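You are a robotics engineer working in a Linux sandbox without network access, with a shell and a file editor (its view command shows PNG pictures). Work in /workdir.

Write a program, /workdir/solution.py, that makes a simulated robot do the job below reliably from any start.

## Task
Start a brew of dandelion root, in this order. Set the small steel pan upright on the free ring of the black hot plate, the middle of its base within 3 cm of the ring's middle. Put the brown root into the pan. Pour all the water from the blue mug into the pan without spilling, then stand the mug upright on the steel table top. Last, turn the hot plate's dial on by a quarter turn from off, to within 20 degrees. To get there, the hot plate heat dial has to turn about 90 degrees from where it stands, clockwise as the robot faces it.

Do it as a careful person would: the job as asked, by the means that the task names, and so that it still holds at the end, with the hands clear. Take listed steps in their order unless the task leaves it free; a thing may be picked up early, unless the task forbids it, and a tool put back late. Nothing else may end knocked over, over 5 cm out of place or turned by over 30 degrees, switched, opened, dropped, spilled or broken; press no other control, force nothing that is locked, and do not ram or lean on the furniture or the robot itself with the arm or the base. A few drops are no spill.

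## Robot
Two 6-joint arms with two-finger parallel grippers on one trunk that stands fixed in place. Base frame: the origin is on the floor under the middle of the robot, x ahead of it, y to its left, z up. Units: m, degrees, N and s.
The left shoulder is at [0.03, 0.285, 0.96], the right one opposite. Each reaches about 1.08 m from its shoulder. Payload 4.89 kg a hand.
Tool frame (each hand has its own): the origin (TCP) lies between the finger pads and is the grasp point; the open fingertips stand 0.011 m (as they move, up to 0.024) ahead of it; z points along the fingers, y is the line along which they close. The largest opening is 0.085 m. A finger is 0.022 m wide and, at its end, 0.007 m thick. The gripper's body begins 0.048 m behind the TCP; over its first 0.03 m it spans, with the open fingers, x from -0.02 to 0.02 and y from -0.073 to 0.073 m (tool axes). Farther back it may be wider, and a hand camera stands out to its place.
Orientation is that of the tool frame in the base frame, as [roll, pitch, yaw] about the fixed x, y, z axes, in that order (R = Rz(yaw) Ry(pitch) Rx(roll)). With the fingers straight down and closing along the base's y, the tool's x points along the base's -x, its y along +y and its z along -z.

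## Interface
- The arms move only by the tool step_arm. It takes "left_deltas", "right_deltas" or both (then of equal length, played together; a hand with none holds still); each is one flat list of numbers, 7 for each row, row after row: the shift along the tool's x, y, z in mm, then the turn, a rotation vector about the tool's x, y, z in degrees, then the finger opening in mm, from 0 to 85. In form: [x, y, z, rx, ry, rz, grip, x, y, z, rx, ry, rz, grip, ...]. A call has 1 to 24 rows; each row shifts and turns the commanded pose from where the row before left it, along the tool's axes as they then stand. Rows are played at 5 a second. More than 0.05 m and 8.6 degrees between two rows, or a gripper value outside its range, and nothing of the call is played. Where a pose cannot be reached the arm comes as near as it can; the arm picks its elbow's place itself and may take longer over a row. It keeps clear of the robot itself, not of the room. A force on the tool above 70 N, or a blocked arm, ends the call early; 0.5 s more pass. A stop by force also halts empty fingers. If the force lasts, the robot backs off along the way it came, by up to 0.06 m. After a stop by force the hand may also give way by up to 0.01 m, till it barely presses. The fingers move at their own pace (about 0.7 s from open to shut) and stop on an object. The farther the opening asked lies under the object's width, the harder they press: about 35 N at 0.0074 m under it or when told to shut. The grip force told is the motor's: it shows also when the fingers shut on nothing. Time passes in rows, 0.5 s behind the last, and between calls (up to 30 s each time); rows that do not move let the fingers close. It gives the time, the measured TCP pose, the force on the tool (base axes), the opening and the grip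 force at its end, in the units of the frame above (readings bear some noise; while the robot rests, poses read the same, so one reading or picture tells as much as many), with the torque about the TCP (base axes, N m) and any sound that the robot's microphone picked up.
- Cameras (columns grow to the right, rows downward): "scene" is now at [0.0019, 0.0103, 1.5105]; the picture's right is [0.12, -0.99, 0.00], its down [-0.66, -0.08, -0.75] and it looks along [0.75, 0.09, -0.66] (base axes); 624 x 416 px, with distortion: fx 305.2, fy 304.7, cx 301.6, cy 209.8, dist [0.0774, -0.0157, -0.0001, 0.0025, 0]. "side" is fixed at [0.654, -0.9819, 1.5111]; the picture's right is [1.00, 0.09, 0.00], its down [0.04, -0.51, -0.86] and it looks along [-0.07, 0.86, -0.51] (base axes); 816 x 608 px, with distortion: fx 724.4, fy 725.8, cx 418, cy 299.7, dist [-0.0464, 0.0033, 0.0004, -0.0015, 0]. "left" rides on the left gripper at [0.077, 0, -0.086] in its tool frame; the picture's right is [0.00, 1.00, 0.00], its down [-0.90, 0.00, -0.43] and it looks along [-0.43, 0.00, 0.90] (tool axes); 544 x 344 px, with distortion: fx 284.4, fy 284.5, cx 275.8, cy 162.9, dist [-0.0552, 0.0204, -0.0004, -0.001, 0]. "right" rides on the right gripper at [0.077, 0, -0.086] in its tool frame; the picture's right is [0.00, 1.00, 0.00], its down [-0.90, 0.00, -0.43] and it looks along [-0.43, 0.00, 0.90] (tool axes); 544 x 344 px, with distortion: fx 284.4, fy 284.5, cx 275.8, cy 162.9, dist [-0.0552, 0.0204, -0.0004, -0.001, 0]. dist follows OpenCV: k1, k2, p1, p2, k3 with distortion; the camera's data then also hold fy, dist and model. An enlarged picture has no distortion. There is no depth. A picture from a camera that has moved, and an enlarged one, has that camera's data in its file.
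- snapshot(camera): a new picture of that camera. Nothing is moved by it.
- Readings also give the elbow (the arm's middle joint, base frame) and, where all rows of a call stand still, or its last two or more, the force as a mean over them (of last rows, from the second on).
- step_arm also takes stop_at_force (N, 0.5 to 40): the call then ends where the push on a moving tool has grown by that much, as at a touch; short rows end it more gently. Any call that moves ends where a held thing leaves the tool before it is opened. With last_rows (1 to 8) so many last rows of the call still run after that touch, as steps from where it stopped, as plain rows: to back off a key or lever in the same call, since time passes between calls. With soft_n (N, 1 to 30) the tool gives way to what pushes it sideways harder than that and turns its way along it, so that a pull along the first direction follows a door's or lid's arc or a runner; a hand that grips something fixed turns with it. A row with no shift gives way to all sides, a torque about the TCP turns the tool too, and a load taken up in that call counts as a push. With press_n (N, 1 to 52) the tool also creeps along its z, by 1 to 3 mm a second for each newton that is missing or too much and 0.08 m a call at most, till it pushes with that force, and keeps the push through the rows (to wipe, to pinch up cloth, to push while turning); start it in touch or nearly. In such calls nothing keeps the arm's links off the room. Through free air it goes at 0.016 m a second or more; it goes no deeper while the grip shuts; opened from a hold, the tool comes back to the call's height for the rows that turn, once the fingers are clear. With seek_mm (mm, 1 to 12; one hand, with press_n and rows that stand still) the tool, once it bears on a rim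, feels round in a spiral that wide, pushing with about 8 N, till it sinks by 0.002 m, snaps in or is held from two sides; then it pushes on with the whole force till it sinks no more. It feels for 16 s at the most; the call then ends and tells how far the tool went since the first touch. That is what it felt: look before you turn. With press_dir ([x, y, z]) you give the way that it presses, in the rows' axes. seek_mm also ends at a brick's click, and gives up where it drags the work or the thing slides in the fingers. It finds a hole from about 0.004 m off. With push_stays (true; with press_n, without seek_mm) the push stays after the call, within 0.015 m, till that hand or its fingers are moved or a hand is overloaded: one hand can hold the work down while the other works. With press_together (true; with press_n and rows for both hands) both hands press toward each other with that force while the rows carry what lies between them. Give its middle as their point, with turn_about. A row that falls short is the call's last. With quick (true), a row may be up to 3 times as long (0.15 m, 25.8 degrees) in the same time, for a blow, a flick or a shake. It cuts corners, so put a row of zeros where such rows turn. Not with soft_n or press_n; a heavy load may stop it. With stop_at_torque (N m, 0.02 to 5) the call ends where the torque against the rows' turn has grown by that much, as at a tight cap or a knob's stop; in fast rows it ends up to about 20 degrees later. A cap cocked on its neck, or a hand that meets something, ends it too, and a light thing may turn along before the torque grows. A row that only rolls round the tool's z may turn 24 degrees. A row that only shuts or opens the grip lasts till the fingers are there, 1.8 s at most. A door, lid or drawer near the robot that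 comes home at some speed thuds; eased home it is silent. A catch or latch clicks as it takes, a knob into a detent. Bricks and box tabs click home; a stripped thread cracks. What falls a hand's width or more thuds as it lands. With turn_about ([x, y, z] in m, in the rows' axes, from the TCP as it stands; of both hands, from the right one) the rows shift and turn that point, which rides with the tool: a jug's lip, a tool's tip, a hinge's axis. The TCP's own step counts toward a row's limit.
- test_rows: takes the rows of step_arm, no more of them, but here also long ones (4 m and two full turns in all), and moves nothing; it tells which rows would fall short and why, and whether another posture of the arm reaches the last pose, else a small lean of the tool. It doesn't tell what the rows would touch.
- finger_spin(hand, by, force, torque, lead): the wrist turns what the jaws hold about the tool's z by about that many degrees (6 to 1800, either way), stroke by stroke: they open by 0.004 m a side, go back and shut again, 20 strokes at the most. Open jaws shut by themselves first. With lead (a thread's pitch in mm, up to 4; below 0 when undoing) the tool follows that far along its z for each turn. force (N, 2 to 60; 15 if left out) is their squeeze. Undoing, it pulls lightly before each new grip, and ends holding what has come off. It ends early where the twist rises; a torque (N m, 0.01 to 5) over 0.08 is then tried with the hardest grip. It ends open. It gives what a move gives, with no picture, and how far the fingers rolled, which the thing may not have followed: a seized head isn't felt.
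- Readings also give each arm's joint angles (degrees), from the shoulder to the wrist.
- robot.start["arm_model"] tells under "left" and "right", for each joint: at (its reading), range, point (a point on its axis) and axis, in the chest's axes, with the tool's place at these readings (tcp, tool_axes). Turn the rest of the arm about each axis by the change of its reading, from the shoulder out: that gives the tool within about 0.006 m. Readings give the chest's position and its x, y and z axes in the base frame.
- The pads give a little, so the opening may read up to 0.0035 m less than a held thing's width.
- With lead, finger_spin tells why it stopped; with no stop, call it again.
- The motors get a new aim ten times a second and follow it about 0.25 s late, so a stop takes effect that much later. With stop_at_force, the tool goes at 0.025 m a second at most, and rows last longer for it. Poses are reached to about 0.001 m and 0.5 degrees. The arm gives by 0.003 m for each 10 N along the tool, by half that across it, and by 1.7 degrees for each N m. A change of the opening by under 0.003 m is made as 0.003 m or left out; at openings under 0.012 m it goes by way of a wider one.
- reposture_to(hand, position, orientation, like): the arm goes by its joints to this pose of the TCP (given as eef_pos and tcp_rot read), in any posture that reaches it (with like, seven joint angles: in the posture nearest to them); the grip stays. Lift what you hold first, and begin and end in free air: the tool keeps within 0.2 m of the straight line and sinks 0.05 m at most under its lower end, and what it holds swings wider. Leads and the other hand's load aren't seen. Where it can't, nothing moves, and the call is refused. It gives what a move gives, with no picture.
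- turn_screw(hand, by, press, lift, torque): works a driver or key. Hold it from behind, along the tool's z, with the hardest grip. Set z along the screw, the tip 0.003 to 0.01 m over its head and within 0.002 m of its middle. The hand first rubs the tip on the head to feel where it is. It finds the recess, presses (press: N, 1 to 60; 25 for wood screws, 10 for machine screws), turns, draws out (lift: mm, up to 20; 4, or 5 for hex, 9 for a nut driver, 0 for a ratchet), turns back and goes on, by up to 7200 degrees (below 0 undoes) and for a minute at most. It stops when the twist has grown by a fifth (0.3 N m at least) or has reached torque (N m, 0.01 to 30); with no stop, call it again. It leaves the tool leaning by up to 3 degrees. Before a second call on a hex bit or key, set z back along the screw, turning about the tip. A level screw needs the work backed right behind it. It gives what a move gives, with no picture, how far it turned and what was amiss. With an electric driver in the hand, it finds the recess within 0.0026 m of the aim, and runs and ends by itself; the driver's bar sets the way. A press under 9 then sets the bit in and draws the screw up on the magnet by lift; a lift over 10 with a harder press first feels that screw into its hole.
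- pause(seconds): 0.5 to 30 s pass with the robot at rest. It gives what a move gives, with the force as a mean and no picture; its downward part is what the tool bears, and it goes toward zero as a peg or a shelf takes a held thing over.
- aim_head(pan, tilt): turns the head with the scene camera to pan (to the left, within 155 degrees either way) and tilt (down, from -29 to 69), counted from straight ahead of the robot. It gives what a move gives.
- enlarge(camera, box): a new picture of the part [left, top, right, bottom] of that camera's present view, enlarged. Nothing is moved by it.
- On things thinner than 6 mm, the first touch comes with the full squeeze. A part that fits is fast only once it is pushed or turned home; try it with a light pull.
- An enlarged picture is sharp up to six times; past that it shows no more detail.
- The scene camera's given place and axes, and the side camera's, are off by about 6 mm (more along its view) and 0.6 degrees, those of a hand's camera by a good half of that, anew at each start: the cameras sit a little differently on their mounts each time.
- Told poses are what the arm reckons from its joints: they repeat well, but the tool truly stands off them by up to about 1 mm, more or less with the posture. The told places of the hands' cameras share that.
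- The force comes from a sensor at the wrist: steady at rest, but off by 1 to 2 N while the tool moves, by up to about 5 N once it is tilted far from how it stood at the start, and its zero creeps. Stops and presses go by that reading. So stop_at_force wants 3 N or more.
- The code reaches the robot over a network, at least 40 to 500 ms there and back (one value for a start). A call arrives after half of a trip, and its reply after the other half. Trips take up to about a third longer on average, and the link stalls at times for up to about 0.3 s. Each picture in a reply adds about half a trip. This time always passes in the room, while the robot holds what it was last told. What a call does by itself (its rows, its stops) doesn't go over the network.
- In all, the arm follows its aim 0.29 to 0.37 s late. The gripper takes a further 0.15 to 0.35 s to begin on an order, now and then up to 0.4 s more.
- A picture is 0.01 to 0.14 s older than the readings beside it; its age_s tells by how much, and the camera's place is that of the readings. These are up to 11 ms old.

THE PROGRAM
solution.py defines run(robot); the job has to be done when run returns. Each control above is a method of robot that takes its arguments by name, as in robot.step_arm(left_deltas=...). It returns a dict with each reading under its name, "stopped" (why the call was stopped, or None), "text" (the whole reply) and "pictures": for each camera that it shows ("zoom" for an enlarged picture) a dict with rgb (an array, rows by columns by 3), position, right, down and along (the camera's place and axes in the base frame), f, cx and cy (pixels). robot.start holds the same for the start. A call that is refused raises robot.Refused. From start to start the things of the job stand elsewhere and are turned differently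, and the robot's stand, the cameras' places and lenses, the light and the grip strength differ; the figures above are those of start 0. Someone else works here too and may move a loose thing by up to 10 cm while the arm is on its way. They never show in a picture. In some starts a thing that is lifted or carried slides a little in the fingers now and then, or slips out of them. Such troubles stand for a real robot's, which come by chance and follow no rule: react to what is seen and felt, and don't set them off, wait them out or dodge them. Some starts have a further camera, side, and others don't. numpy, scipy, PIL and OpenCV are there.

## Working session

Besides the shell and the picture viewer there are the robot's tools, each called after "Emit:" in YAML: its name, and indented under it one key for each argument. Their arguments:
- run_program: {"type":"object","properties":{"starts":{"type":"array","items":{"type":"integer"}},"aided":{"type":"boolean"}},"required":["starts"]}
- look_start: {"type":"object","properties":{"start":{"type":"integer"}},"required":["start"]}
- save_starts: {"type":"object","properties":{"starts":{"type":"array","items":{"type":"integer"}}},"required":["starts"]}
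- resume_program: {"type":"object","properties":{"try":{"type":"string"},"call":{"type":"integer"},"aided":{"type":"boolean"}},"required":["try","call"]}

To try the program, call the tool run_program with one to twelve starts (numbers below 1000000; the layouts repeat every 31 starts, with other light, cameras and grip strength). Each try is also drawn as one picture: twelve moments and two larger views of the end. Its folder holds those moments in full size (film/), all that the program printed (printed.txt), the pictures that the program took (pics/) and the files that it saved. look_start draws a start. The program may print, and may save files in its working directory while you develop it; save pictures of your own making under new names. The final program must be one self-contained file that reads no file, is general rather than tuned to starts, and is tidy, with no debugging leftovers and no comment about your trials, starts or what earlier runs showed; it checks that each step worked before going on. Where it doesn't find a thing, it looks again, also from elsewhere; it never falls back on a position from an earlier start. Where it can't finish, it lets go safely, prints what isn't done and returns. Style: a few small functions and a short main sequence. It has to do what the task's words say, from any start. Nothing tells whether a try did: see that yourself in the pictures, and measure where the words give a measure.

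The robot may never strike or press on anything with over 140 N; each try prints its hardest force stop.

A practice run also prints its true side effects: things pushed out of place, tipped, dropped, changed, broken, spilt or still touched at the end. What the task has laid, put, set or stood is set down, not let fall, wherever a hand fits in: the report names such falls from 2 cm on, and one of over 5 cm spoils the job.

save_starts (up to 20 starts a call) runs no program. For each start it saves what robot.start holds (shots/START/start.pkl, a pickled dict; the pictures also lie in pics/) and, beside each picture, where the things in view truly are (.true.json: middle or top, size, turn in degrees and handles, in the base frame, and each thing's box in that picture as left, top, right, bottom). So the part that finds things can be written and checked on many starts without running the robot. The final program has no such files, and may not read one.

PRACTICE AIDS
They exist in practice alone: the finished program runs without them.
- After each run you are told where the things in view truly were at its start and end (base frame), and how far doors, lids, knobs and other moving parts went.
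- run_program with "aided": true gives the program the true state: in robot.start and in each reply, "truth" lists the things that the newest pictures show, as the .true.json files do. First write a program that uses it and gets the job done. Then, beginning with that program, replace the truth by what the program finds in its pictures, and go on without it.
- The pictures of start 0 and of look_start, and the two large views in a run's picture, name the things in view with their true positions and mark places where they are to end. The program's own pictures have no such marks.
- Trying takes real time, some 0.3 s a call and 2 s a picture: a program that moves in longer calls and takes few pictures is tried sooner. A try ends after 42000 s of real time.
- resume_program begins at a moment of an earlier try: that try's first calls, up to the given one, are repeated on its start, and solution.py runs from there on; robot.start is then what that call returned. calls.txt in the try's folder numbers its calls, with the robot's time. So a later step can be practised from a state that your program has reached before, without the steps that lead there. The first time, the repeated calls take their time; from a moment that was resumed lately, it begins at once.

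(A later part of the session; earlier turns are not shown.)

```bash
cd /workdir; cat > dev/table2.py <<'E'
import json,glob,pickle,os,numpy as np
def truth(s):
    th={}
    for f in glob.glob(f'shots/{s}/pics/*.true.json'):
        for t in json.load(open(f))['things']: th[t['name']]=t
    return th
if __name__=='__main__':
  names=set()
  for s in range(0,400):
    if not os.path.exists(f'shots/{s}'): continue
    th=truth(s); names|=set(th)
    d=pickle.load(open(f'shots/{s}/start.pkl','rb'))
    dl=th['hot plate heat dial']; ax=np.array(dl['axis'][:2]); ax=-ax/np.linalg.norm(ax); yaw=np.degrees(np.arctan2(ax[1],ax[0]))
    R=np.array([[ax[0],ax[1]],[-ax[1],ax[0]]]); o=np.array(dl['centre'][:2])
    f=lambda t:'(%.3f %.3f %4.0f)'%(*(R@(np.array(t['centre'][:2])-o)),(t['yaw']-yaw+180)%360-180)
    g=lambda t:'(%.2f %.2f)'%(*t['centre'][:2],)
    print('%2d'%s,len(d['pictures']),'yaw %4.0f'%yaw,'dial',g(dl),'%.3f'%dl['centre'][2],dl['now'],'| pan',f(th['milk pan']),'root',f(th['dandelion root']),'mug',f(th['enamel mug']),'| abs pan',g(th['milk pan']),'root',g(th['dandelion root']),'mug',g(th['enamel mug']), th['enamel mug']['size'][0],th['milk pan']['size'][0],th['dandelion root']['size'][0])
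  print(names)
E
python3 dev/table2.py
cat > dev/mont.py <<'E'
import sys,cv2,numpy as np
def mont(files,out,cols,scale=1.0,labels=None):
    ims=[cv2.imread(f) if isinstance(f,str) else f for f in files]
    h=max(i.shape[0] for i in ims); w=max(i.shape[1] for i in ims)
    rows=(len(ims)+cols-1)//cols
    M=np.zeros((rows*h,cols*w,3),np.uint8)
    for k,i in enumerate(ims):
        i=i.copy()
        if labels: cv2.putText(i,str(labels[k]),(5,22),0,0.7,(0,255,255),2)
        M[k//cols*h:k//cols*h+i.shape[0],k%cols*w:k%cols*w+i.shape[1]]=i
    if scale!=1: M=cv2.resize(M,None,fx=scale,fy=scale,interpolation=cv2.INTER_AREA if scale<1 else cv2.INTER_CUBIC)
    cv2.imwrite(out,M)
if __name__=='__main__':
    mont(sys.argv[4:],sys.argv[1],int(sys.argv[2]),float(sys.argv[3]),[f.split('/')[-1][:-4] if 'shots' not in f else f.split('/')[1] for f in sys.argv[4:]])
E
python3 dev/mont.py dev/m1.jpg 3 1 shots/{1,2,5,7,12,14,15,16,17}/pics/000_scene.png
```

```text
 0 4 yaw   -0 dial (0.67 -0.28) 0.937 210.0 | pan (0.111 0.406 -180) root (-0.068 0.166  -99) mug (-0.015 0.622  111) | abs pan (0.78 0.13) root (0.60 -0.11) mug (0.65 0.34) 0.118 0.288 0.135
 1 4 yaw   -0 dial (0.67 -0.28) 0.937 210.0 | pan (0.213 0.318 -180) root (-0.039 0.250   90) mug (-0.019 0.445   90) | abs pan (0.88 0.04) root (0.63 -0.03) mug (0.65 0.17) 0.118 0.288 0.135
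 2 4 yaw   -0 dial (0.62 -0.28) 0.937 210.0 | pan (0.255 0.422 -180) root (-0.035 0.318 -106) mug (0.004 0.641  -74) | abs pan (0.87 0.14) root (0.58 0.04) mug (0.62 0.36) 0.118 0.288 0.135
 3 4 yaw   -0 dial (0.62 -0.23) 0.937 210.0 | pan (0.225 0.327 -180) root (-0.050 0.301 -122) mug (-0.021 0.566   87) | abs pan (0.84 0.10) root (0.57 0.07) mug (0.60 0.34) 0.118 0.288 0.135
 4 4 yaw   -0 dial (0.62 -0.23) 0.937 210.0 | pan (0.165 0.333 -180) root (-0.066 0.318   76) mug (-0.024 0.507 -177) | abs pan (0.78 0.10) root (0.55 0.09) mug (0.59 0.28) 0.118 0.288 0.135
 5 4 yaw   -0 dial (0.67 -0.33) 0.937 210.0 | pan (0.221 0.368 -180) root (-0.032 0.166 -105) mug (-0.019 0.445   90) | abs pan (0.89 0.04) root (0.64 -0.16) mug (0.65 0.12) 0.118 0.288 0.135
 6 4 yaw   -0 dial (0.62 -0.28) 0.937 210.0 | pan (0.059 0.407 -180) root (-0.059 0.203  -82) mug (0.007 0.607  105) | abs pan (0.68 0.13) root (0.56 -0.08) mug (0.63 0.33) 0.118 0.288 0.135
 7 4 yaw   -0 dial (0.62 -0.33) 0.937 210.0 | pan (0.215 0.310 -180) root (-0.010 0.303 -162) mug (0.000 0.591   65) | abs pan (0.83 -0.02) root (0.61 -0.03) mug (0.62 0.26) 0.118 0.288 0.135
 8 4 yaw   -0 dial (0.62 -0.23) 0.937 210.0 | pan (0.212 0.370 -180) root (-0.053 0.178  -95) mug (-0.039 0.600 -170) | abs pan (0.83 0.14) root (0.57 -0.05) mug (0.58 0.37) 0.118 0.288 0.135
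 9 4 yaw   -0 dial (0.67 -0.28) 0.937 210.0 | pan (0.231 0.341 -180) root (-0.075 0.143  -90) mug (-0.019 0.445   90) | abs pan (0.90 0.06) root (0.59 -0.14) mug (0.65 0.17) 0.118 0.288 0.135
10 4 yaw   -0 dial (0.67 -0.33) 0.937 210.0 | pan (0.218 0.426 -180) root (-0.015 0.291 -135) mug (-0.012 0.471  -71) | abs pan (0.89 0.10) root (0.65 -0.04) mug (0.66 0.14) 0.118 0.288 0.135
11 4 yaw   -0 dial (0.62 -0.28) 0.937 210.0 | pan (0.189 0.382 -180) root (-0.048 0.242   91) mug (-0.042 0.461  179) | abs pan (0.81 0.10) root (0.57 -0.04) mug (0.58 0.18) 0.118 0.288 0.135
12 4 yaw   -0 dial (0.62 -0.23) 0.937 210.0 | pan (0.187 0.390 -180) root (-0.033 0.086   85) mug (-0.036 0.333    0) | abs pan (0.81 0.16) root (0.59 -0.14) mug (0.58 0.10) 0.118 0.288 0.135
13 4 yaw   -0 dial (0.62 -0.33) 0.937 210.0 | pan (0.083 0.413 -180) root (-0.049 0.130   80) mug (-0.023 0.591  119) | abs pan (0.70 0.08) root (0.57 -0.20) mug (0.60 0.26) 0.118 0.288 0.135
14 4 yaw  -45 dial (0.28 -0.67) 0.937 210.0 | pan (0.240 0.383 -180) root (-0.051 0.283   55) mug (-0.049 0.620  -79) | abs pan (0.72 -0.57) root (0.44 -0.43) mug (0.68 -0.20) 0.118 0.288 0.135
15 4 yaw   -0 dial (0.62 -0.23) 0.937 210.0 | pan (0.200 0.340 -180) root (-0.043 0.415  131) mug (-0.021 0.558   42) | abs pan (0.82 0.11) root (0.58 0.18) mug (0.60 0.33) 0.118 0.288 0.135
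16 4 yaw   -0 dial (0.67 -0.28) 0.937 210.0 | pan (0.194 0.309 -180) root (-0.042 0.142   66) mug (-0.006 0.577  -84) | abs pan (0.86 0.03) root (0.63 -0.14) mug (0.66 0.30) 0.118 0.288 0.135
17 4 yaw   -0 dial (0.67 -0.28) 0.937 210.0 | pan (0.238 0.366 -180) root (-0.070 0.220  -85) mug (-0.021 0.653    8) | abs pan (0.91 0.09) root (0.60 -0.06) mug (0.65 0.37) 0.118 0.288 0.135
18 4 yaw   -0 dial (0.62 -0.23) 0.937 210.0 | pan (0.146 0.420 -180) root (-0.055 0.203  -95) mug (-0.030 0.610 -127) | abs pan (0.77 0.19) root (0.56 -0.03) mug (0.59 0.38) 0.118 0.288 0.135
19 4 yaw   -0 dial (0.62 -0.33) 0.937 210.0 | pan (0.246 0.363 -180) root (0.019 0.315  -34) mug (-0.016 0.607 -108) | abs pan (0.86 0.03) root (0.64 -0.01) mug (0.60 0.28) 0.118 0.288 0.135
20 4 yaw   -0 dial (0.62 -0.28) 0.937 210.0 | pan (0.225 0.340 -180) root (-0.055 0.441  -57) mug (-0.009 0.621 -173) | abs pan (0.84 0.06) root (0.56 0.16) mug (0.61 0.34) 0.118 0.288 0.135
21 4 yaw   -0 dial (0.62 -0.28) 0.937 210.0 | pan (0.236 0.398 -180) root (-0.039 0.153 -100) mug (0.003 0.607 -109) | abs pan (0.85 0.12) root (0.58 -0.13) mug (0.62 0.33) 0.118 0.288 0.135
22 4 yaw   -0 dial (0.62 -0.23) 0.937 210.0 | pan (0.204 0.365 -180) root (-0.051 0.378  -54) mug (-0.040 0.518  167) | abs pan (0.82 0.14) root (0.57 0.15) mug (0.58 0.29) 0.118 0.288 0.135
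23 4 yaw   -0 dial (0.67 -0.33) 0.937 210.0 | pan (0.188 0.341 -180) root (-0.052 0.311  129) mug (-0.019 0.445   90) | abs pan (0.86 0.01) root (0.62 -0.02) mug (0.65 0.12) 0.118 0.288 0.135
24 4 yaw   -0 dial (0.62 -0.33) 0.937 210.0 | pan (0.186 0.315 -180) root (-0.054 0.288  105) mug (0.005 0.514    2) | abs pan (0.81 -0.01) root (0.56 -0.04) mug (0.62 0.18) 0.118 0.288 0.135
25 4 yaw   -0 dial (0.62 -0.23) 0.937 210.0 | pan (0.032 0.366 -180) root (-0.055 0.047  -60) mug (-0.012 0.539  -45) | abs pan (0.65 0.14) root (0.56 -0.18) mug (0.61 0.31) 0.118 0.288 0.135
26 4 yaw   -0 dial (0.62 -0.28) 0.937 210.0 | pan (0.249 0.319 -180) root (-0.037 0.096  -74) mug (0.023 0.454  109) | abs pan (0.87 0.04) root (0.58 -0.18) mug (0.64 0.17) 0.118 0.288 0.135
27 4 yaw   45 dial (0.64 0.24) 0.937 210.0 | pan (0.239 0.382 -180) root (-0.080 0.170   92) mug (-0.018 0.445   90) | abs pan (0.53 0.68) root (0.46 0.30) mug (0.31 0.54) 0.118 0.288 0.135
28 4 yaw   -0 dial (0.67 -0.33) 0.937 210.0 | pan (0.253 0.311 -180) root (0.062 0.320  -90) mug (-0.039 0.560 -101) | abs pan (0.92 -0.02) root (0.73 -0.01) mug (0.63 0.23) 0.118 0.288 0.135
29 4 yaw  -45 dial (0.28 -0.67) 0.937 210.0 | pan (0.239 0.363 -180) root (0.029 0.252 -179) mug (0.007 0.626  139) | abs pan (0.70 -0.58) root (0.47 -0.51) mug (0.72 -0.23) 0.118 0.288 0.135
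30 4 yaw   -0 dial (0.67 -0.28) 0.937 210.0 | pan (0.126 0.364 -180) root (-0.054 0.321   94) mug (-0.019 0.577 -124) | abs pan (0.80 0.08) root (0.61 0.04) mug (0.65 0.30) 0.118 0.288 0.135
31 4 yaw   -0 dial (0.67 -0.28) 0.937 210.0 | pan (0.111 0.406 -180) root (-0.068 0.166  -99) mug (-0.015 0.622  111) | abs pan (0.78 0.13) root (0.60 -0.11) mug (0.65 0.34) 0.118 0.288 0.135
32 4 yaw   -0 dial (0.67 -0.28) 0.937 210.0 | pan (0.213 0.318 -180) root (-0.039 0.250   90) mug (-0.019 0.445   90) | abs pan (0.88 0.04) root (0.63 -0.03) mug (0.65 0.17) 0.118 0.288 0.135
33 4 yaw   -0 dial (0.62 -0.28) 0.937 210.0 | pan (0.255 0.422 -180) root (-0.035 0.318 -106) mug (0.004 0.641  -74) | abs pan (0.87 0.14) root (0.58 0.04) mug (0.62 0.36) 0.118 0.288 0.135
34 4 yaw   -0 dial (0.62 -0.23) 0.937 210.0 | pan (0.225 0.327 -180) root (-0.050 0.301 -122) mug (-0.021 0.566   87) | abs pan (0.84 0.10) root (0.57 0.07) mug (0.60 0.34) 0.118 0.288 0.135
35 4 yaw   -0 dial (0.62 -0.23) 0.937 210.0 | pan (0.165 0.333 -180) root (-0.066 0.318   76) mug (-0.024 0.507 -177) | abs pan (0.78 0.10) root (0.55 0.09) mug (0.59 0.28) 0.118 0.288 0.135
36 4 yaw   -0 dial (0.67 -0.33) 0.937 210.0 | pan (0.221 0.368 -180) root (-0.032 0.166 -105) mug (-0.019 0.445   90) | abs pan (0.89 0.04) root (0.64 -0.16) mug (0.65 0.12) 0.118 0.288 0.135
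37 4 yaw   -0 dial (0.62 -0.28) 0.937 210.0 | pan (0.059 0.407 -180) root (-0.059 0.203  -82) mug (0.007 0.607  105) | abs pan (0.68 0.13) root (0.56 -0.08) mug (0.63 0.33) 0.118 0.288 0.135
38 4 yaw   -0 dial (0.62 -0.33) 0.937 210.0 | pan (0.215 0.310 -180) root (-0.010 0.303 -162) mug (0.000 0.591   65) | abs pan (0.83 -0.02) root (0.61 -0.03) mug (0.62 0.26) 0.118 0.288 0.135
39 4 yaw   -0 dial (0.62 -0.23) 0.937 210.0 | pan (0.212 0.370 -180) root (-0.053 0.178  -95) mug (-0.039 0.600 -170) | abs pan (0.83 0.14) root (0.57 -0.05) mug (0.58 0.37) 0.118 0.288 0.135
{'mini oven temperature dial', 'pan', 'hot plate', 'cooking table top', 'dandelion root', 'hot plate heat dial', 'milk pan', 'mini oven door', 'mini oven timer dial', 'hot plate plug', 'enamel mug'}
```

View /workdir/dev/m1.jpg

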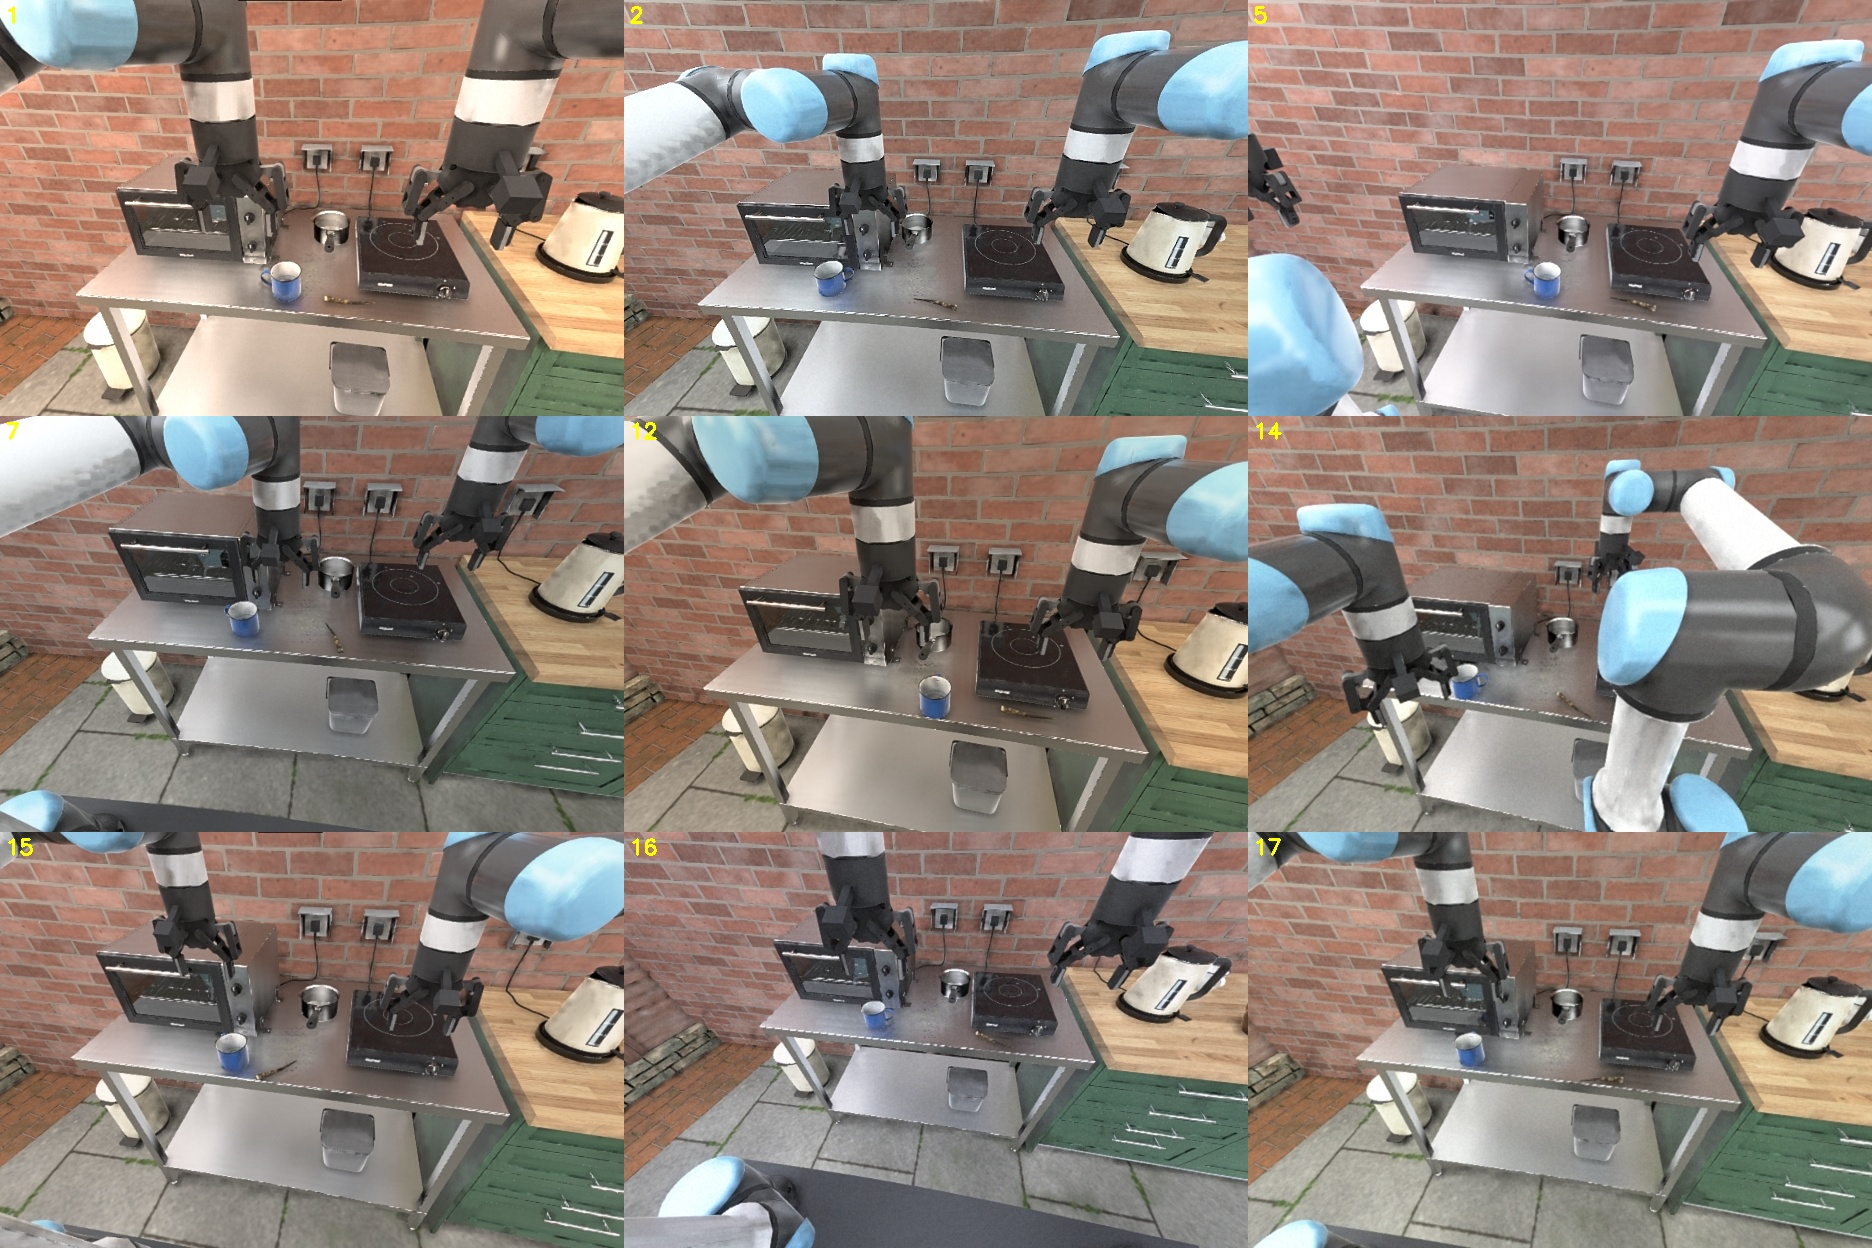

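```bash
cd /workdir; python3 dev/mont.py dev/m1.jpg 3 0.75 shots/{14,27,29}/pics/000_scene.png shots/{14,27,29,25,28,15}/pics/000_side.png; python3 - <<'E'
import pickle
for s in (14,27,29,5):
    d=pickle.load(open(f'shots/{s}/start.pkl','rb')); print(d['text'])
E
```

```text
clock: 0.0
left_eef_pos: [0.3854, -0.0463, 1.1895]
left_tcp_rot: [-180.0, 0.0, -180.0]
left_force: [0.0, 0.0, 0.0]
left_torque: [0.0, 0.0, 0.0]
left_grip_width: 0.0851
left_finger_force: 0.1
left_joint angles: [41.5, 8.7, 0.0, 73.8, 82.5, 90.0, 41.5]
left_elbow: [0.1031, 0.3719, 1.38]
right_eef_pos: [0.5018, -0.5888, 1.2391]
right_tcp_rot: [-180.0, 0.0, -179.9]
right_force: [0.0, 0.0, 0.0]
right_torque: [0.0, 0.0, 0.0]
right_grip_width: 0.0851
right_finger_force: 0.1
right_joint angles: [-37.4, -3.6, 0.0, 79.3, 75.8, 90.0, -37.4]
right_elbow: [0.043, -0.3978, 1.384]
chest position: [-0.0, 0.0002, 0.9602]
chest axes: [[1.0, 0.0004, 0.0], [-0.0004, 1.0, 0.0], [0.0, 0.0, 1.0]]
head pan, tilt: [-33.1, 30.8]
clock: 0.0
left_eef_pos: [0.2277, 0.3148, 1.3163]
left_tcp_rot: [179.8, 0.1, 179.9]
left_force: [0.0, 0.0, 0.0]
left_torque: [0.0, 0.0, 0.0]
left_grip_width: 0.0851
left_finger_force: 0.1
left_joint angles: [-10.2, -36.3, 0.0, 85.7, 49.5, 90.2, -10.3]
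left_elbow: [-0.186, 0.368, 1.3022]
right_eef_pos: [0.3879, 0.0096, 1.2662]
right_tcp_rot: [-179.9, 0.0, -179.9]
right_force: [0.0, 0.0, 0.0]
right_torque: [0.0, 0.0, 0.0]
right_grip_width: 0.0851
right_finger_force: 0.1
right_joint angles: [38.3, 7.1, 0.0, 64.0, 71.1, 90.1, 38.2]
right_elbow: [0.0969, -0.382, 1.382]
chest position: [0.0001, -0.0002, 0.96]
chest axes: [[1.0, -0.0002, 0.0], [0.0002, 1.0, 0.0], [0.0, 0.0, 1.0]]
head pan, tilt: [50.0, 46.3]
clock: 0.0
left_eef_pos: [0.3828, -0.0659, 1.2481]
left_tcp_rot: [180.0, 0.0, 180.0]
left_force: [0.0, 0.0, 0.0]
left_torque: [0.0, 0.0, 0.0]
left_grip_width: 0.0851
left_finger_force: 0.0
left_joint angles: [43.2, 12.7, 0.0, 60.1, 72.8, 90.0, 43.2]
left_elbow: [0.123, 0.3509, 1.3751]
right_eef_pos: [0.366, -0.4248, 1.2603]
right_tcp_rot: [-180.0, 0.1, -180.0]
right_force: [0.0, 0.0, 0.0]
right_torque: [0.0, 0.0, 0.0]
right_grip_width: 0.0851
right_finger_force: 0.0
right_joint angles: [-26.9, -25.6, 0.0, 91.7, 66.1, 90.0, -27.0]
right_elbow: [-0.1009, -0.331, 1.3429]
chest position: [0.0001, -0.0001, 0.9601]
chest axes: [[1.0, 0.0004, 0.0], [-0.0004, 1.0, 0.0], [0.0, 0.0, 1.0]]
head pan, tilt: [-34.0, 33.8]
clock: 0.0
left_eef_pos: [0.3814, 0.589, 1.2744]
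left_tcp_rot: [-180.0, 0.0, 180.0]
left_force: [0.0, 0.0, 0.0]
left_torque: [0.0, 0.0, 0.0]
left_grip_width: 0.0853
left_finger_force: 0.1
left_joint angles: [-49.4, -17.1, 0.0, 84.6, 67.5, 90.0, -49.4]
left_elbow: [-0.0159, 0.3209, 1.366]
right_eef_pos: [0.412, -0.2347, 1.2604]
right_tcp_rot: [180.0, 0.0, -180.0]
right_force: [0.0, 0.0, 0.0]
right_torque: [0.0, 0.0, 0.0]
right_grip_width: 0.0853
right_finger_force: 0.0
right_joint angles: [8.1, -13.0, 0.0, 83.9, 70.9, 90.0, 8.1]
right_elbow: [-0.036, -0.4269, 1.3741]
chest position: [0.0001, -0.0, 0.9599]
chest axes: [[1.0, 0.0, 0.0], [0.0, 1.0, 0.0], [0.0, 0.0, 1.0]]
head pan, tilt: [7.4, 27.3]
```

View /workdir/dev/m1.jpg

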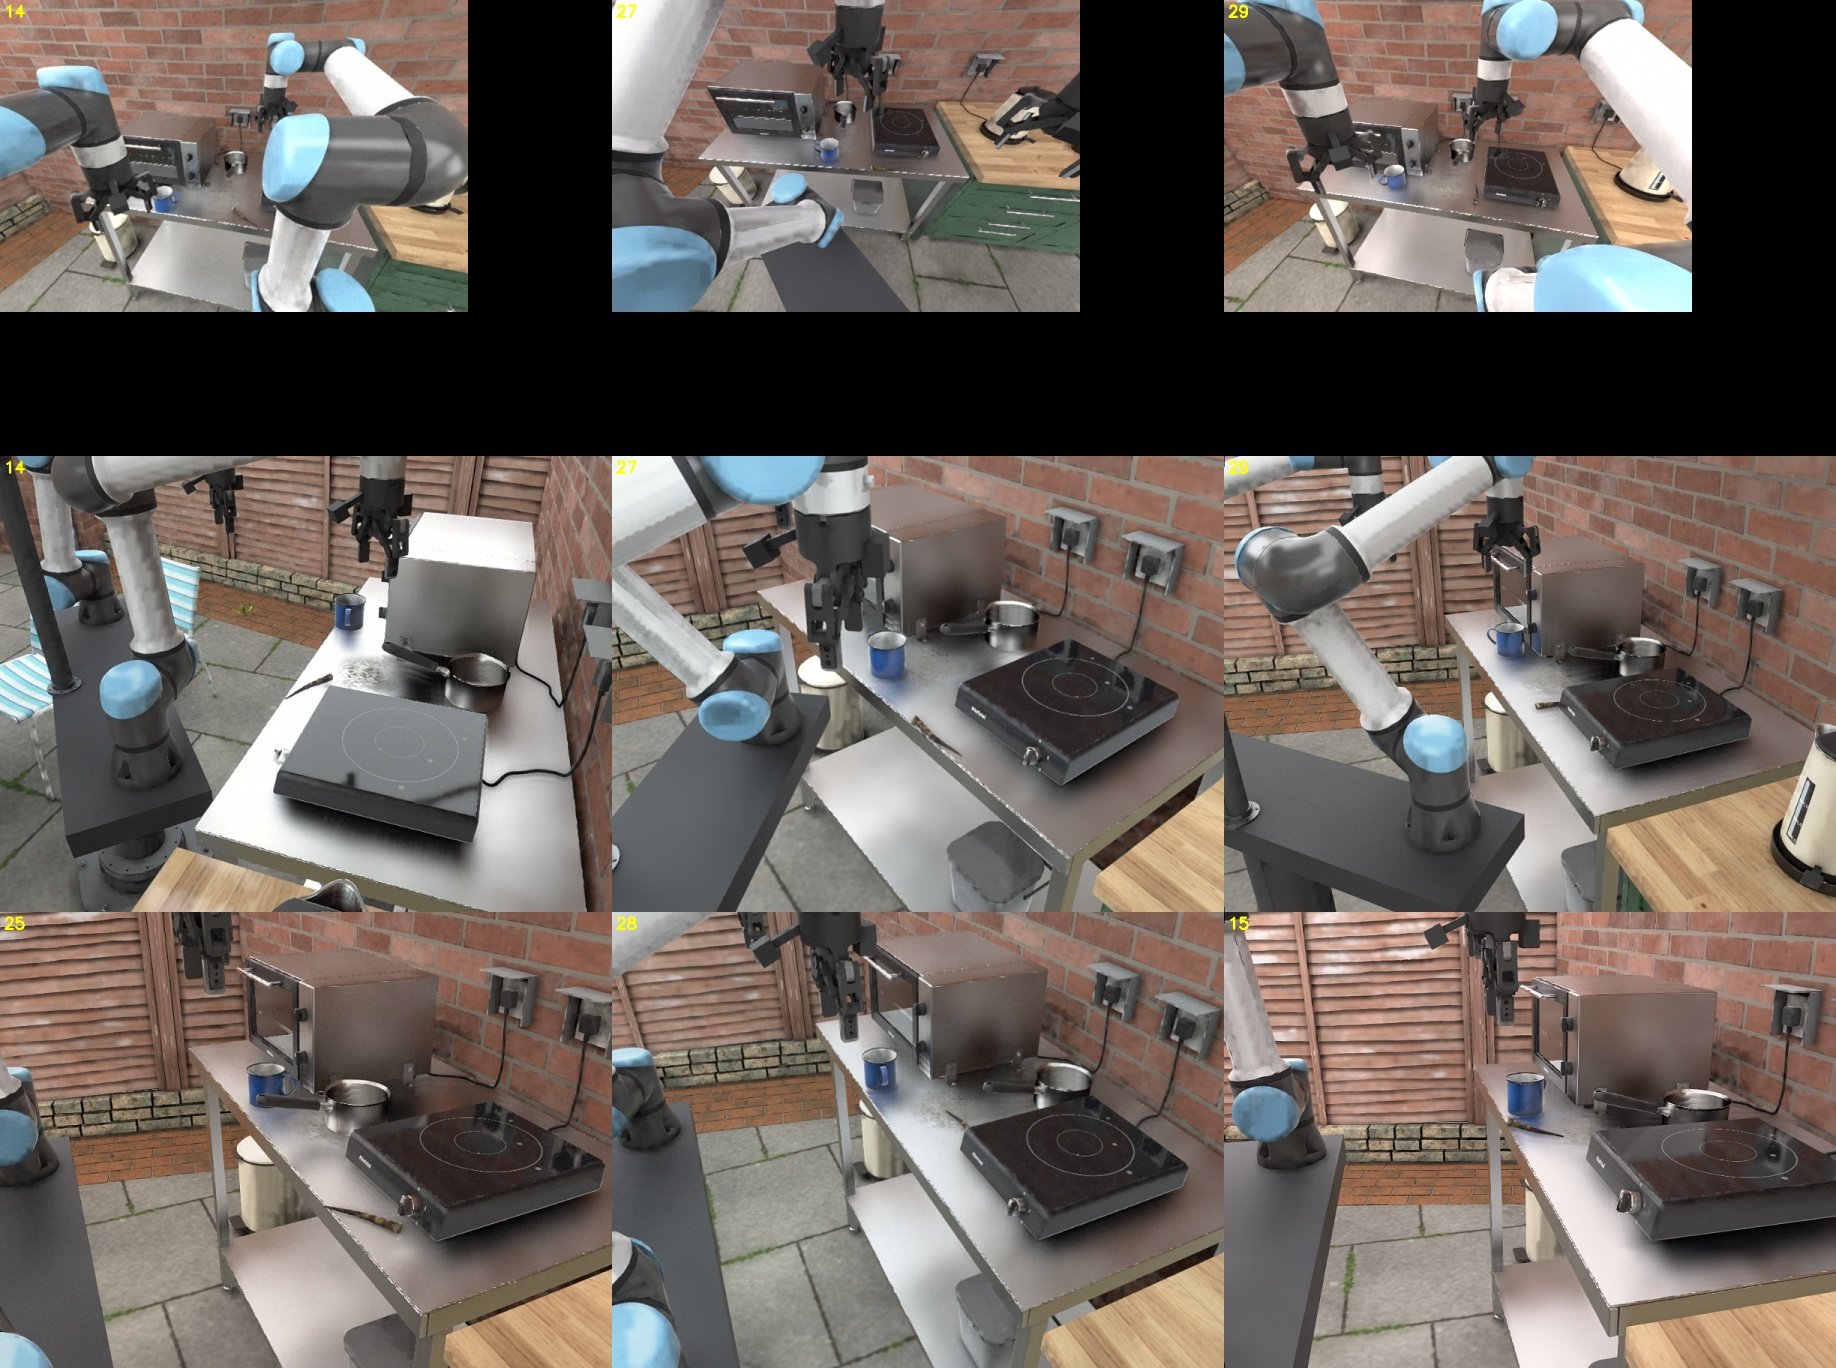

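```bash
cd /workdir; cat > dev/base.py <<'E'
import numpy as np, cv2, pickle
from scipy.spatial.transform import Rotation as Rot

def pose_of(r, h):
    return np.array(r[h+'_eef_pos']), Rot.from_euler('xyz', r[h+'_tcp_rot'], degrees=True).as_matrix()
def Rz(a): return Rot.from_euler('z',a,degrees=True).as_matrix()
def Ry(a): return Rot.from_euler('y',a,degrees=True).as_matrix()
def Rx(a): return Rot.from_euler('x',a,degrees=True).as_matrix()
DOWN=np.diag([-1.,1,-1])
def rows_to(p0,R0,p1,R1,grip,step=0.04,turn=7.5):
    rv=Rot.from_matrix(R0.T@R1).as_rotvec(degrees=True)
    n=int(max(1,np.ceil(np.linalg.norm(p1-p0)/step),np.ceil(np.linalg.norm(rv)/turn)))
    rows=[];R=R0
    for i in range(n):
        rows.append([*(R.T@(p1-p0)/n*1000),*(rv/n),grip]); R=R@Rot.from_rotvec(rv/n,degrees=True).as_matrix()
    return rows
class Bot:
    def __init__(s,robot): s.robot=robot; s.r=robot.start; s.grip={'left':85,'right':85}; s.n=0
    def go(s,h,p,R=None,grip=None,step=0.04,turn=7.5,**kw):
        if grip is not None: s.grip[h]=grip
        p0,R0=pose_of(s.r,h)
        if R is None: R=R0
        rows=rows_to(p0,R0,np.array(p,float),R,s.grip[h],step,turn)
        for i in range(0,len(rows),24):
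            s.r=s.robot.step_arm(**{h+'_deltas':[float(x) for r in rows[i:i+24] for x in r]},**kw)
            if s.r['stopped']: print('stopped',s.r['stopped']); break
        q,Rq=pose_of(s.r,h)
        print(h,'at',q,'err',np.round((q-p)*1000,1),'ang %.1f'%np.degrees(Rot.from_matrix(Rq.T@R).magnitude()),'F',s.r[h+'_force'],'T',s.r[h+'_torque'],'w',s.r[h+'_grip_width'],s.r[h+'_finger_force'],s.r[h+'_joint angles'],'t',s.r['clock'])
        return s.r
def project(c,P):
    P=np.atleast_2d(P)-c['position']; z=P@c['along']; x=P@c['right']/z; y=P@c['down']/z
    if 'dist' in c:
        k1,k2,p1,p2,k3=c['dist']; r2=x*x+y*y; k=1+k1*r2+k2*r2*r2
        x,y=x*k+2*p1*x*y+p2*(r2+2*x*x),y*k+p1*(r2+2*y*y)+2*p2*x*y
    return np.c_[c['f']*x+c['cx'],c.get('fy',c['f'])*y+c['cy']]
def zoom(robot,cam,c,P,rad):
    u=project(c,P)[0]; h=rad*c['f']/((np.array(P)-c['position'])@c['along'])
    H,W=c['rgb'].shape[:2]
    box=[max(0,u[0]-h*1.3),max(0,u[1]-h),min(W,u[0]+h*1.3),min(H,u[1]+h)]
    return robot.enlarge(camera=cam,box=[int(b) for b in box])
E
cat dev/base.py > solution.py; cat >> solution.py <<'E'
def run(robot):
    b=Bot(robot); T={t['name']:t for t in robot.start['truth']} if isinstance(robot.start['truth'],list) else robot.start['truth']
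    print(T.keys())
    P=robot.start['pictures']
    pan=np.array([0.78,0.126,0.949]); mug=np.array([0.654,0.342,0.94]); root=np.array([0.601,-0.114,0.908]); dial=np.array([0.669,-0.28,0.937])
    for p,r in((pan,0.12),(mug,0.07),(root,0.07),(dial,0.05)):
        z=zoom(robot,'side',P['side'],p,r)
    print(z['text'], {k:v for k,v in z['pictures']['zoom'].items() if k!='rgb'}, z['pictures']['zoom']['rgb'].shape)
    r=b.go('left',[0.62,0.33,1.12],DOWN); print(r['text'], list(r['pictures']))
    r=robot.snapshot(camera='left'); zoom(robot,'left',r['pictures']['left'],mug,0.07)
    r=b.go('left',[0.74,0.11,1.2],DOWN)
    r=robot.snapshot(camera='left'); zoom(robot,'left',r['pictures']['left'],pan,0.13)
    r=b.go('left',[0.45,0.4,1.25],DOWN)
    r=b.go('right',[0.56,-0.114,1.05],DOWN)
    r=robot.snapshot(camera='right'); zoom(robot,'right',r['pictures']['right'],root,0.07)
    r=b.go('right',[0.56,-0.28,1.0],Ry(-45)@DOWN)
    r=robot.snapshot(camera='right'); zoom(robot,'right',r['pictures']['right'],dial,0.04)
E
```

```text
(no output)
```

Emit:
run_program:
  starts: [0]
  aided: true

```text
start 0: the program ran to its end; ended at 14 s after 17 calls; force stops 0; side effects: none; picture: runs/003_start0/film.png
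truly, at the start (base frame, m): milk pan middle [0.78, 0.126, 0.949], turned 180.0 degrees; hot plate top [0.865, -0.2, 0.965], turned -90.0 degrees; dandelion root middle [0.601, -0.114, 0.908], turned -99.0 degrees; enamel mug middle [0.654, 0.342, 0.94], turned 111.0 degrees; hot plate heat dial middle [0.669, -0.28, 0.937], turned to 210.0 degrees (shut 210.0, open 0.0); mini oven temperature dial middle [0.733, 0.268, 1.092], turned to -0.0 degrees (shut 0.0, open 270.0); mini oven timer dial middle [0.733, 0.268, 0.994], turned to -0.0 degrees (shut 0.0, open 270.0)
truly, at the end (base frame, m): milk pan middle [0.78, 0.126, 0.949], turned 180.0 degrees; hot plate top [0.865, -0.2, 0.965], turned -90.0 degrees; dandelion root middle [0.601, -0.114, 0.908], turned -99.0 degrees; pan top [0.855, 0.123, 0.905], turned 180.0 degrees; enamel mug middle [0.654, 0.342, 0.94], turned 111.0 degrees; cooking table top top [0.874, 0.15, 0.9], turned -90.0 degrees; hot plate heat dial middle [0.669, -0.28, 0.937], turned to 210.0 degrees (shut 210.0, open 0.0); hot plate middle [0.845, -0.2, 0.932], turned -90.0 degrees; mini oven temperature dial middle [0.733, 0.268, 1.092], turned to -0.0 degrees (shut 0.0, open 270.0); mini oven door middle [0.747, 0.489, 1.043], turned to -0.0 degrees (shut 0.0, open 88.0); mini oven timer dial middle [0.733, 0.268, 0.994], turned to -0.0 degrees (shut 0.0, open 270.0)
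truly, parts that move: hot plate heat dial turns from 210 (shut) to 0 (open) degrees: 210 at the start, 210 to 210 on the way, 210 at the end; mini oven temperature dial turns from 0 (shut) to 270 (open) degrees: -0 at the start, -0 to -0 on the way, -0 at the end; mini oven timer dial turns from 0 (shut) to 270 (open) degrees: -0 at the start, -0 to -0 on the way, -0 at the end; mini oven door turns from 0 (shut) to 88 (open) degrees: -0 at the start, -0 to -0 on the way, -0 at the end
dict_keys(['milk pan', 'hot plate', 'dandelion root', 'enamel mug', 'hot plate heat dial', 'mini oven temperature dial', 'mini oven timer dial'])
7.45 times; it has an f, cx and cy of its own {'position': array([ 0.654 , -0.9819,  1.5111]), 'right': array([0.9963, 0.0854, 0.    ]), 'down': array([ 0.0437, -0.5102, -0.859 ]), 'along': array([-0.0734,  0.8558, -0.512 ]), 'f': 5397.6, 'cx': -41.1, 'cy': -515.8, 'age_s': 0.082} (606, 816, 3)
left at [0.62   0.3297 1.1199] err [ 0.  -0.3 -0.1] ang 0.1 F [0.7, -0.5, 0.5] T [0.06, 0.09, 0.0] w 0.0852 0.1 [-4.6, 8.1, 0.0, 84.6, 92.6, 89.9, -4.5] t 2.9
clock: 2.9
left_eef_pos: [0.62, 0.3297, 1.1199]
left_tcp_rot: [-179.9, -0.1, 180.0]
left_force: [0.7, -0.5, 0.5]
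left_torque: [0.06, 0.09, 0.0]
left_grip_width: 0.0852
left_finger_force: 0.1
left_joint angles: [-4.6, 8.1, 0.0, 84.6, 92.6, 89.9, -4.5]
left_elbow: [0.1202, 0.4181, 1.3811]
right_eef_pos: [0.3547, -0.1576, 1.3056]
right_tcp_rot: [179.9, 0.0, 180.0]
right_force: [-0.4, 0.4, -0.2]
right_torque: [-0.06, -0.04, 0.0]
right_grip_width: 0.0852
right_finger_force: 0.1
right_joint angles: [21.8, -11.1, 0.0, 75.3, 64.2, 89.9, 21.8]
right_elbow: [-0.019, -0.444, 1.377]
left joints allow a turn about the tool's z of: [170.0, -180.0]
chest position: [0.0001, -0.0001, 0.96]
chest axes: [[1.0, 0.0, 0.0], [0.0, 1.0, 0.0001], [0.0, -0.0001, 1.0]]
head pan, tilt: [6.7, 41.3] []
left at [0.7398 0.1097 1.1992] err [-0.2 -0.3 -0.8] ang 0.1 F [0.3, -0.6, 0.5] T [0.08, 0.03, -0.01] w 0.0852 0.1 [14.2, 40.5, 0.0, 25.7, 66.3, 90.1, 14.3] t 5.6
left at [0.4498 0.4001 1.2501] err [-0.2  0.1  0.1] ang 0.2 F [0.3, -0.7, 0.0] T [0.09, 0.03, 0.01] w 0.0852 0.0 [-17.3, -14.6, 0.0, 86.6, 72.2, 89.8, -17.2] t 9.0
right at [ 0.5599 -0.1134  1.05  ] err [-0.1  0.6  0. ] ang 0.2 F [0.1, 0.4, 0.0] T [-0.07, 0.01, 0.01] w 0.0852 0.1 [18.3, 12.0, 0.0, 90.3, 102.2, 89.9, 18.3] t 11.6
right at [ 0.5592 -0.2806  1.0009] err [-0.8 -0.6  0.9] ang 0.2 F [0.8, 3.9, 1.4] T [-0.41, 0.3, -0.35] w 0.0852 0.0 [0.9, -1.5, 0.0, 137.9, 181.6, 90.5, 0.5] t 14.1
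```

```bash
cd /workdir; ls runs/003_start0 runs/003_start0/*/; cat runs/003_start0/calls.txt | cut -c1-150; python3 dev/mont.py dev/m1.jpg 2 1 $(ls runs/003_start0/pics/*zoom.png | head -4); python3 dev/mont.py dev/m2.jpg 2 1 $(ls runs/003_start0/pics/*zoom.png | tail -4)
```

```text
runs/003_start0:
calls.txt
film
film.png
pics
printed.txt
solution.py

runs/003_start0/film/:
00_0s.png
01_0s.png
02_6s.png
03_6s.png
04_6s.png
05_6s.png
06_12s.png
07_12s.png
08_12s.png
09_12s.png
10_14s.png
11_14s.png

runs/003_start0/pics/:
000_left.json
000_left.png
000_right.json
000_right.png
000_scene.json
000_scene.png
000_side.json
000_side.png
001_zoom.json
001_zoom.png
002_zoom.json
002_zoom.png
003_zoom.json
003_zoom.png
004_zoom.json
004_zoom.png
006_left.json
006_left.png
007_zoom.json
007_zoom.png
010_left.json
010_left.png
011_zoom.json
011_zoom.png
015_right.json
015_right.png
016_zoom.json
016_zoom.png
018_right.json
018_right.png
019_zoom.json
019_zoom.png
1 0.1 s enlarge
2 0.3 s enlarge
3 0.5 s enlarge
4 0.7 s enlarge
5 2.9 s step_arm
6 3.0 s snapshot
7 3.2 s enlarge
8 5.6 s step_arm
9 5.7 s snapshot
10 5.9 s enlarge
11 9.0 s step_arm
12 11.6 s step_arm
13 11.7 s snapshot
14 11.9 s enlarge
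15 14.1 s step_arm
16 14.2 s snapshot
17 14.4 s enlarge
```

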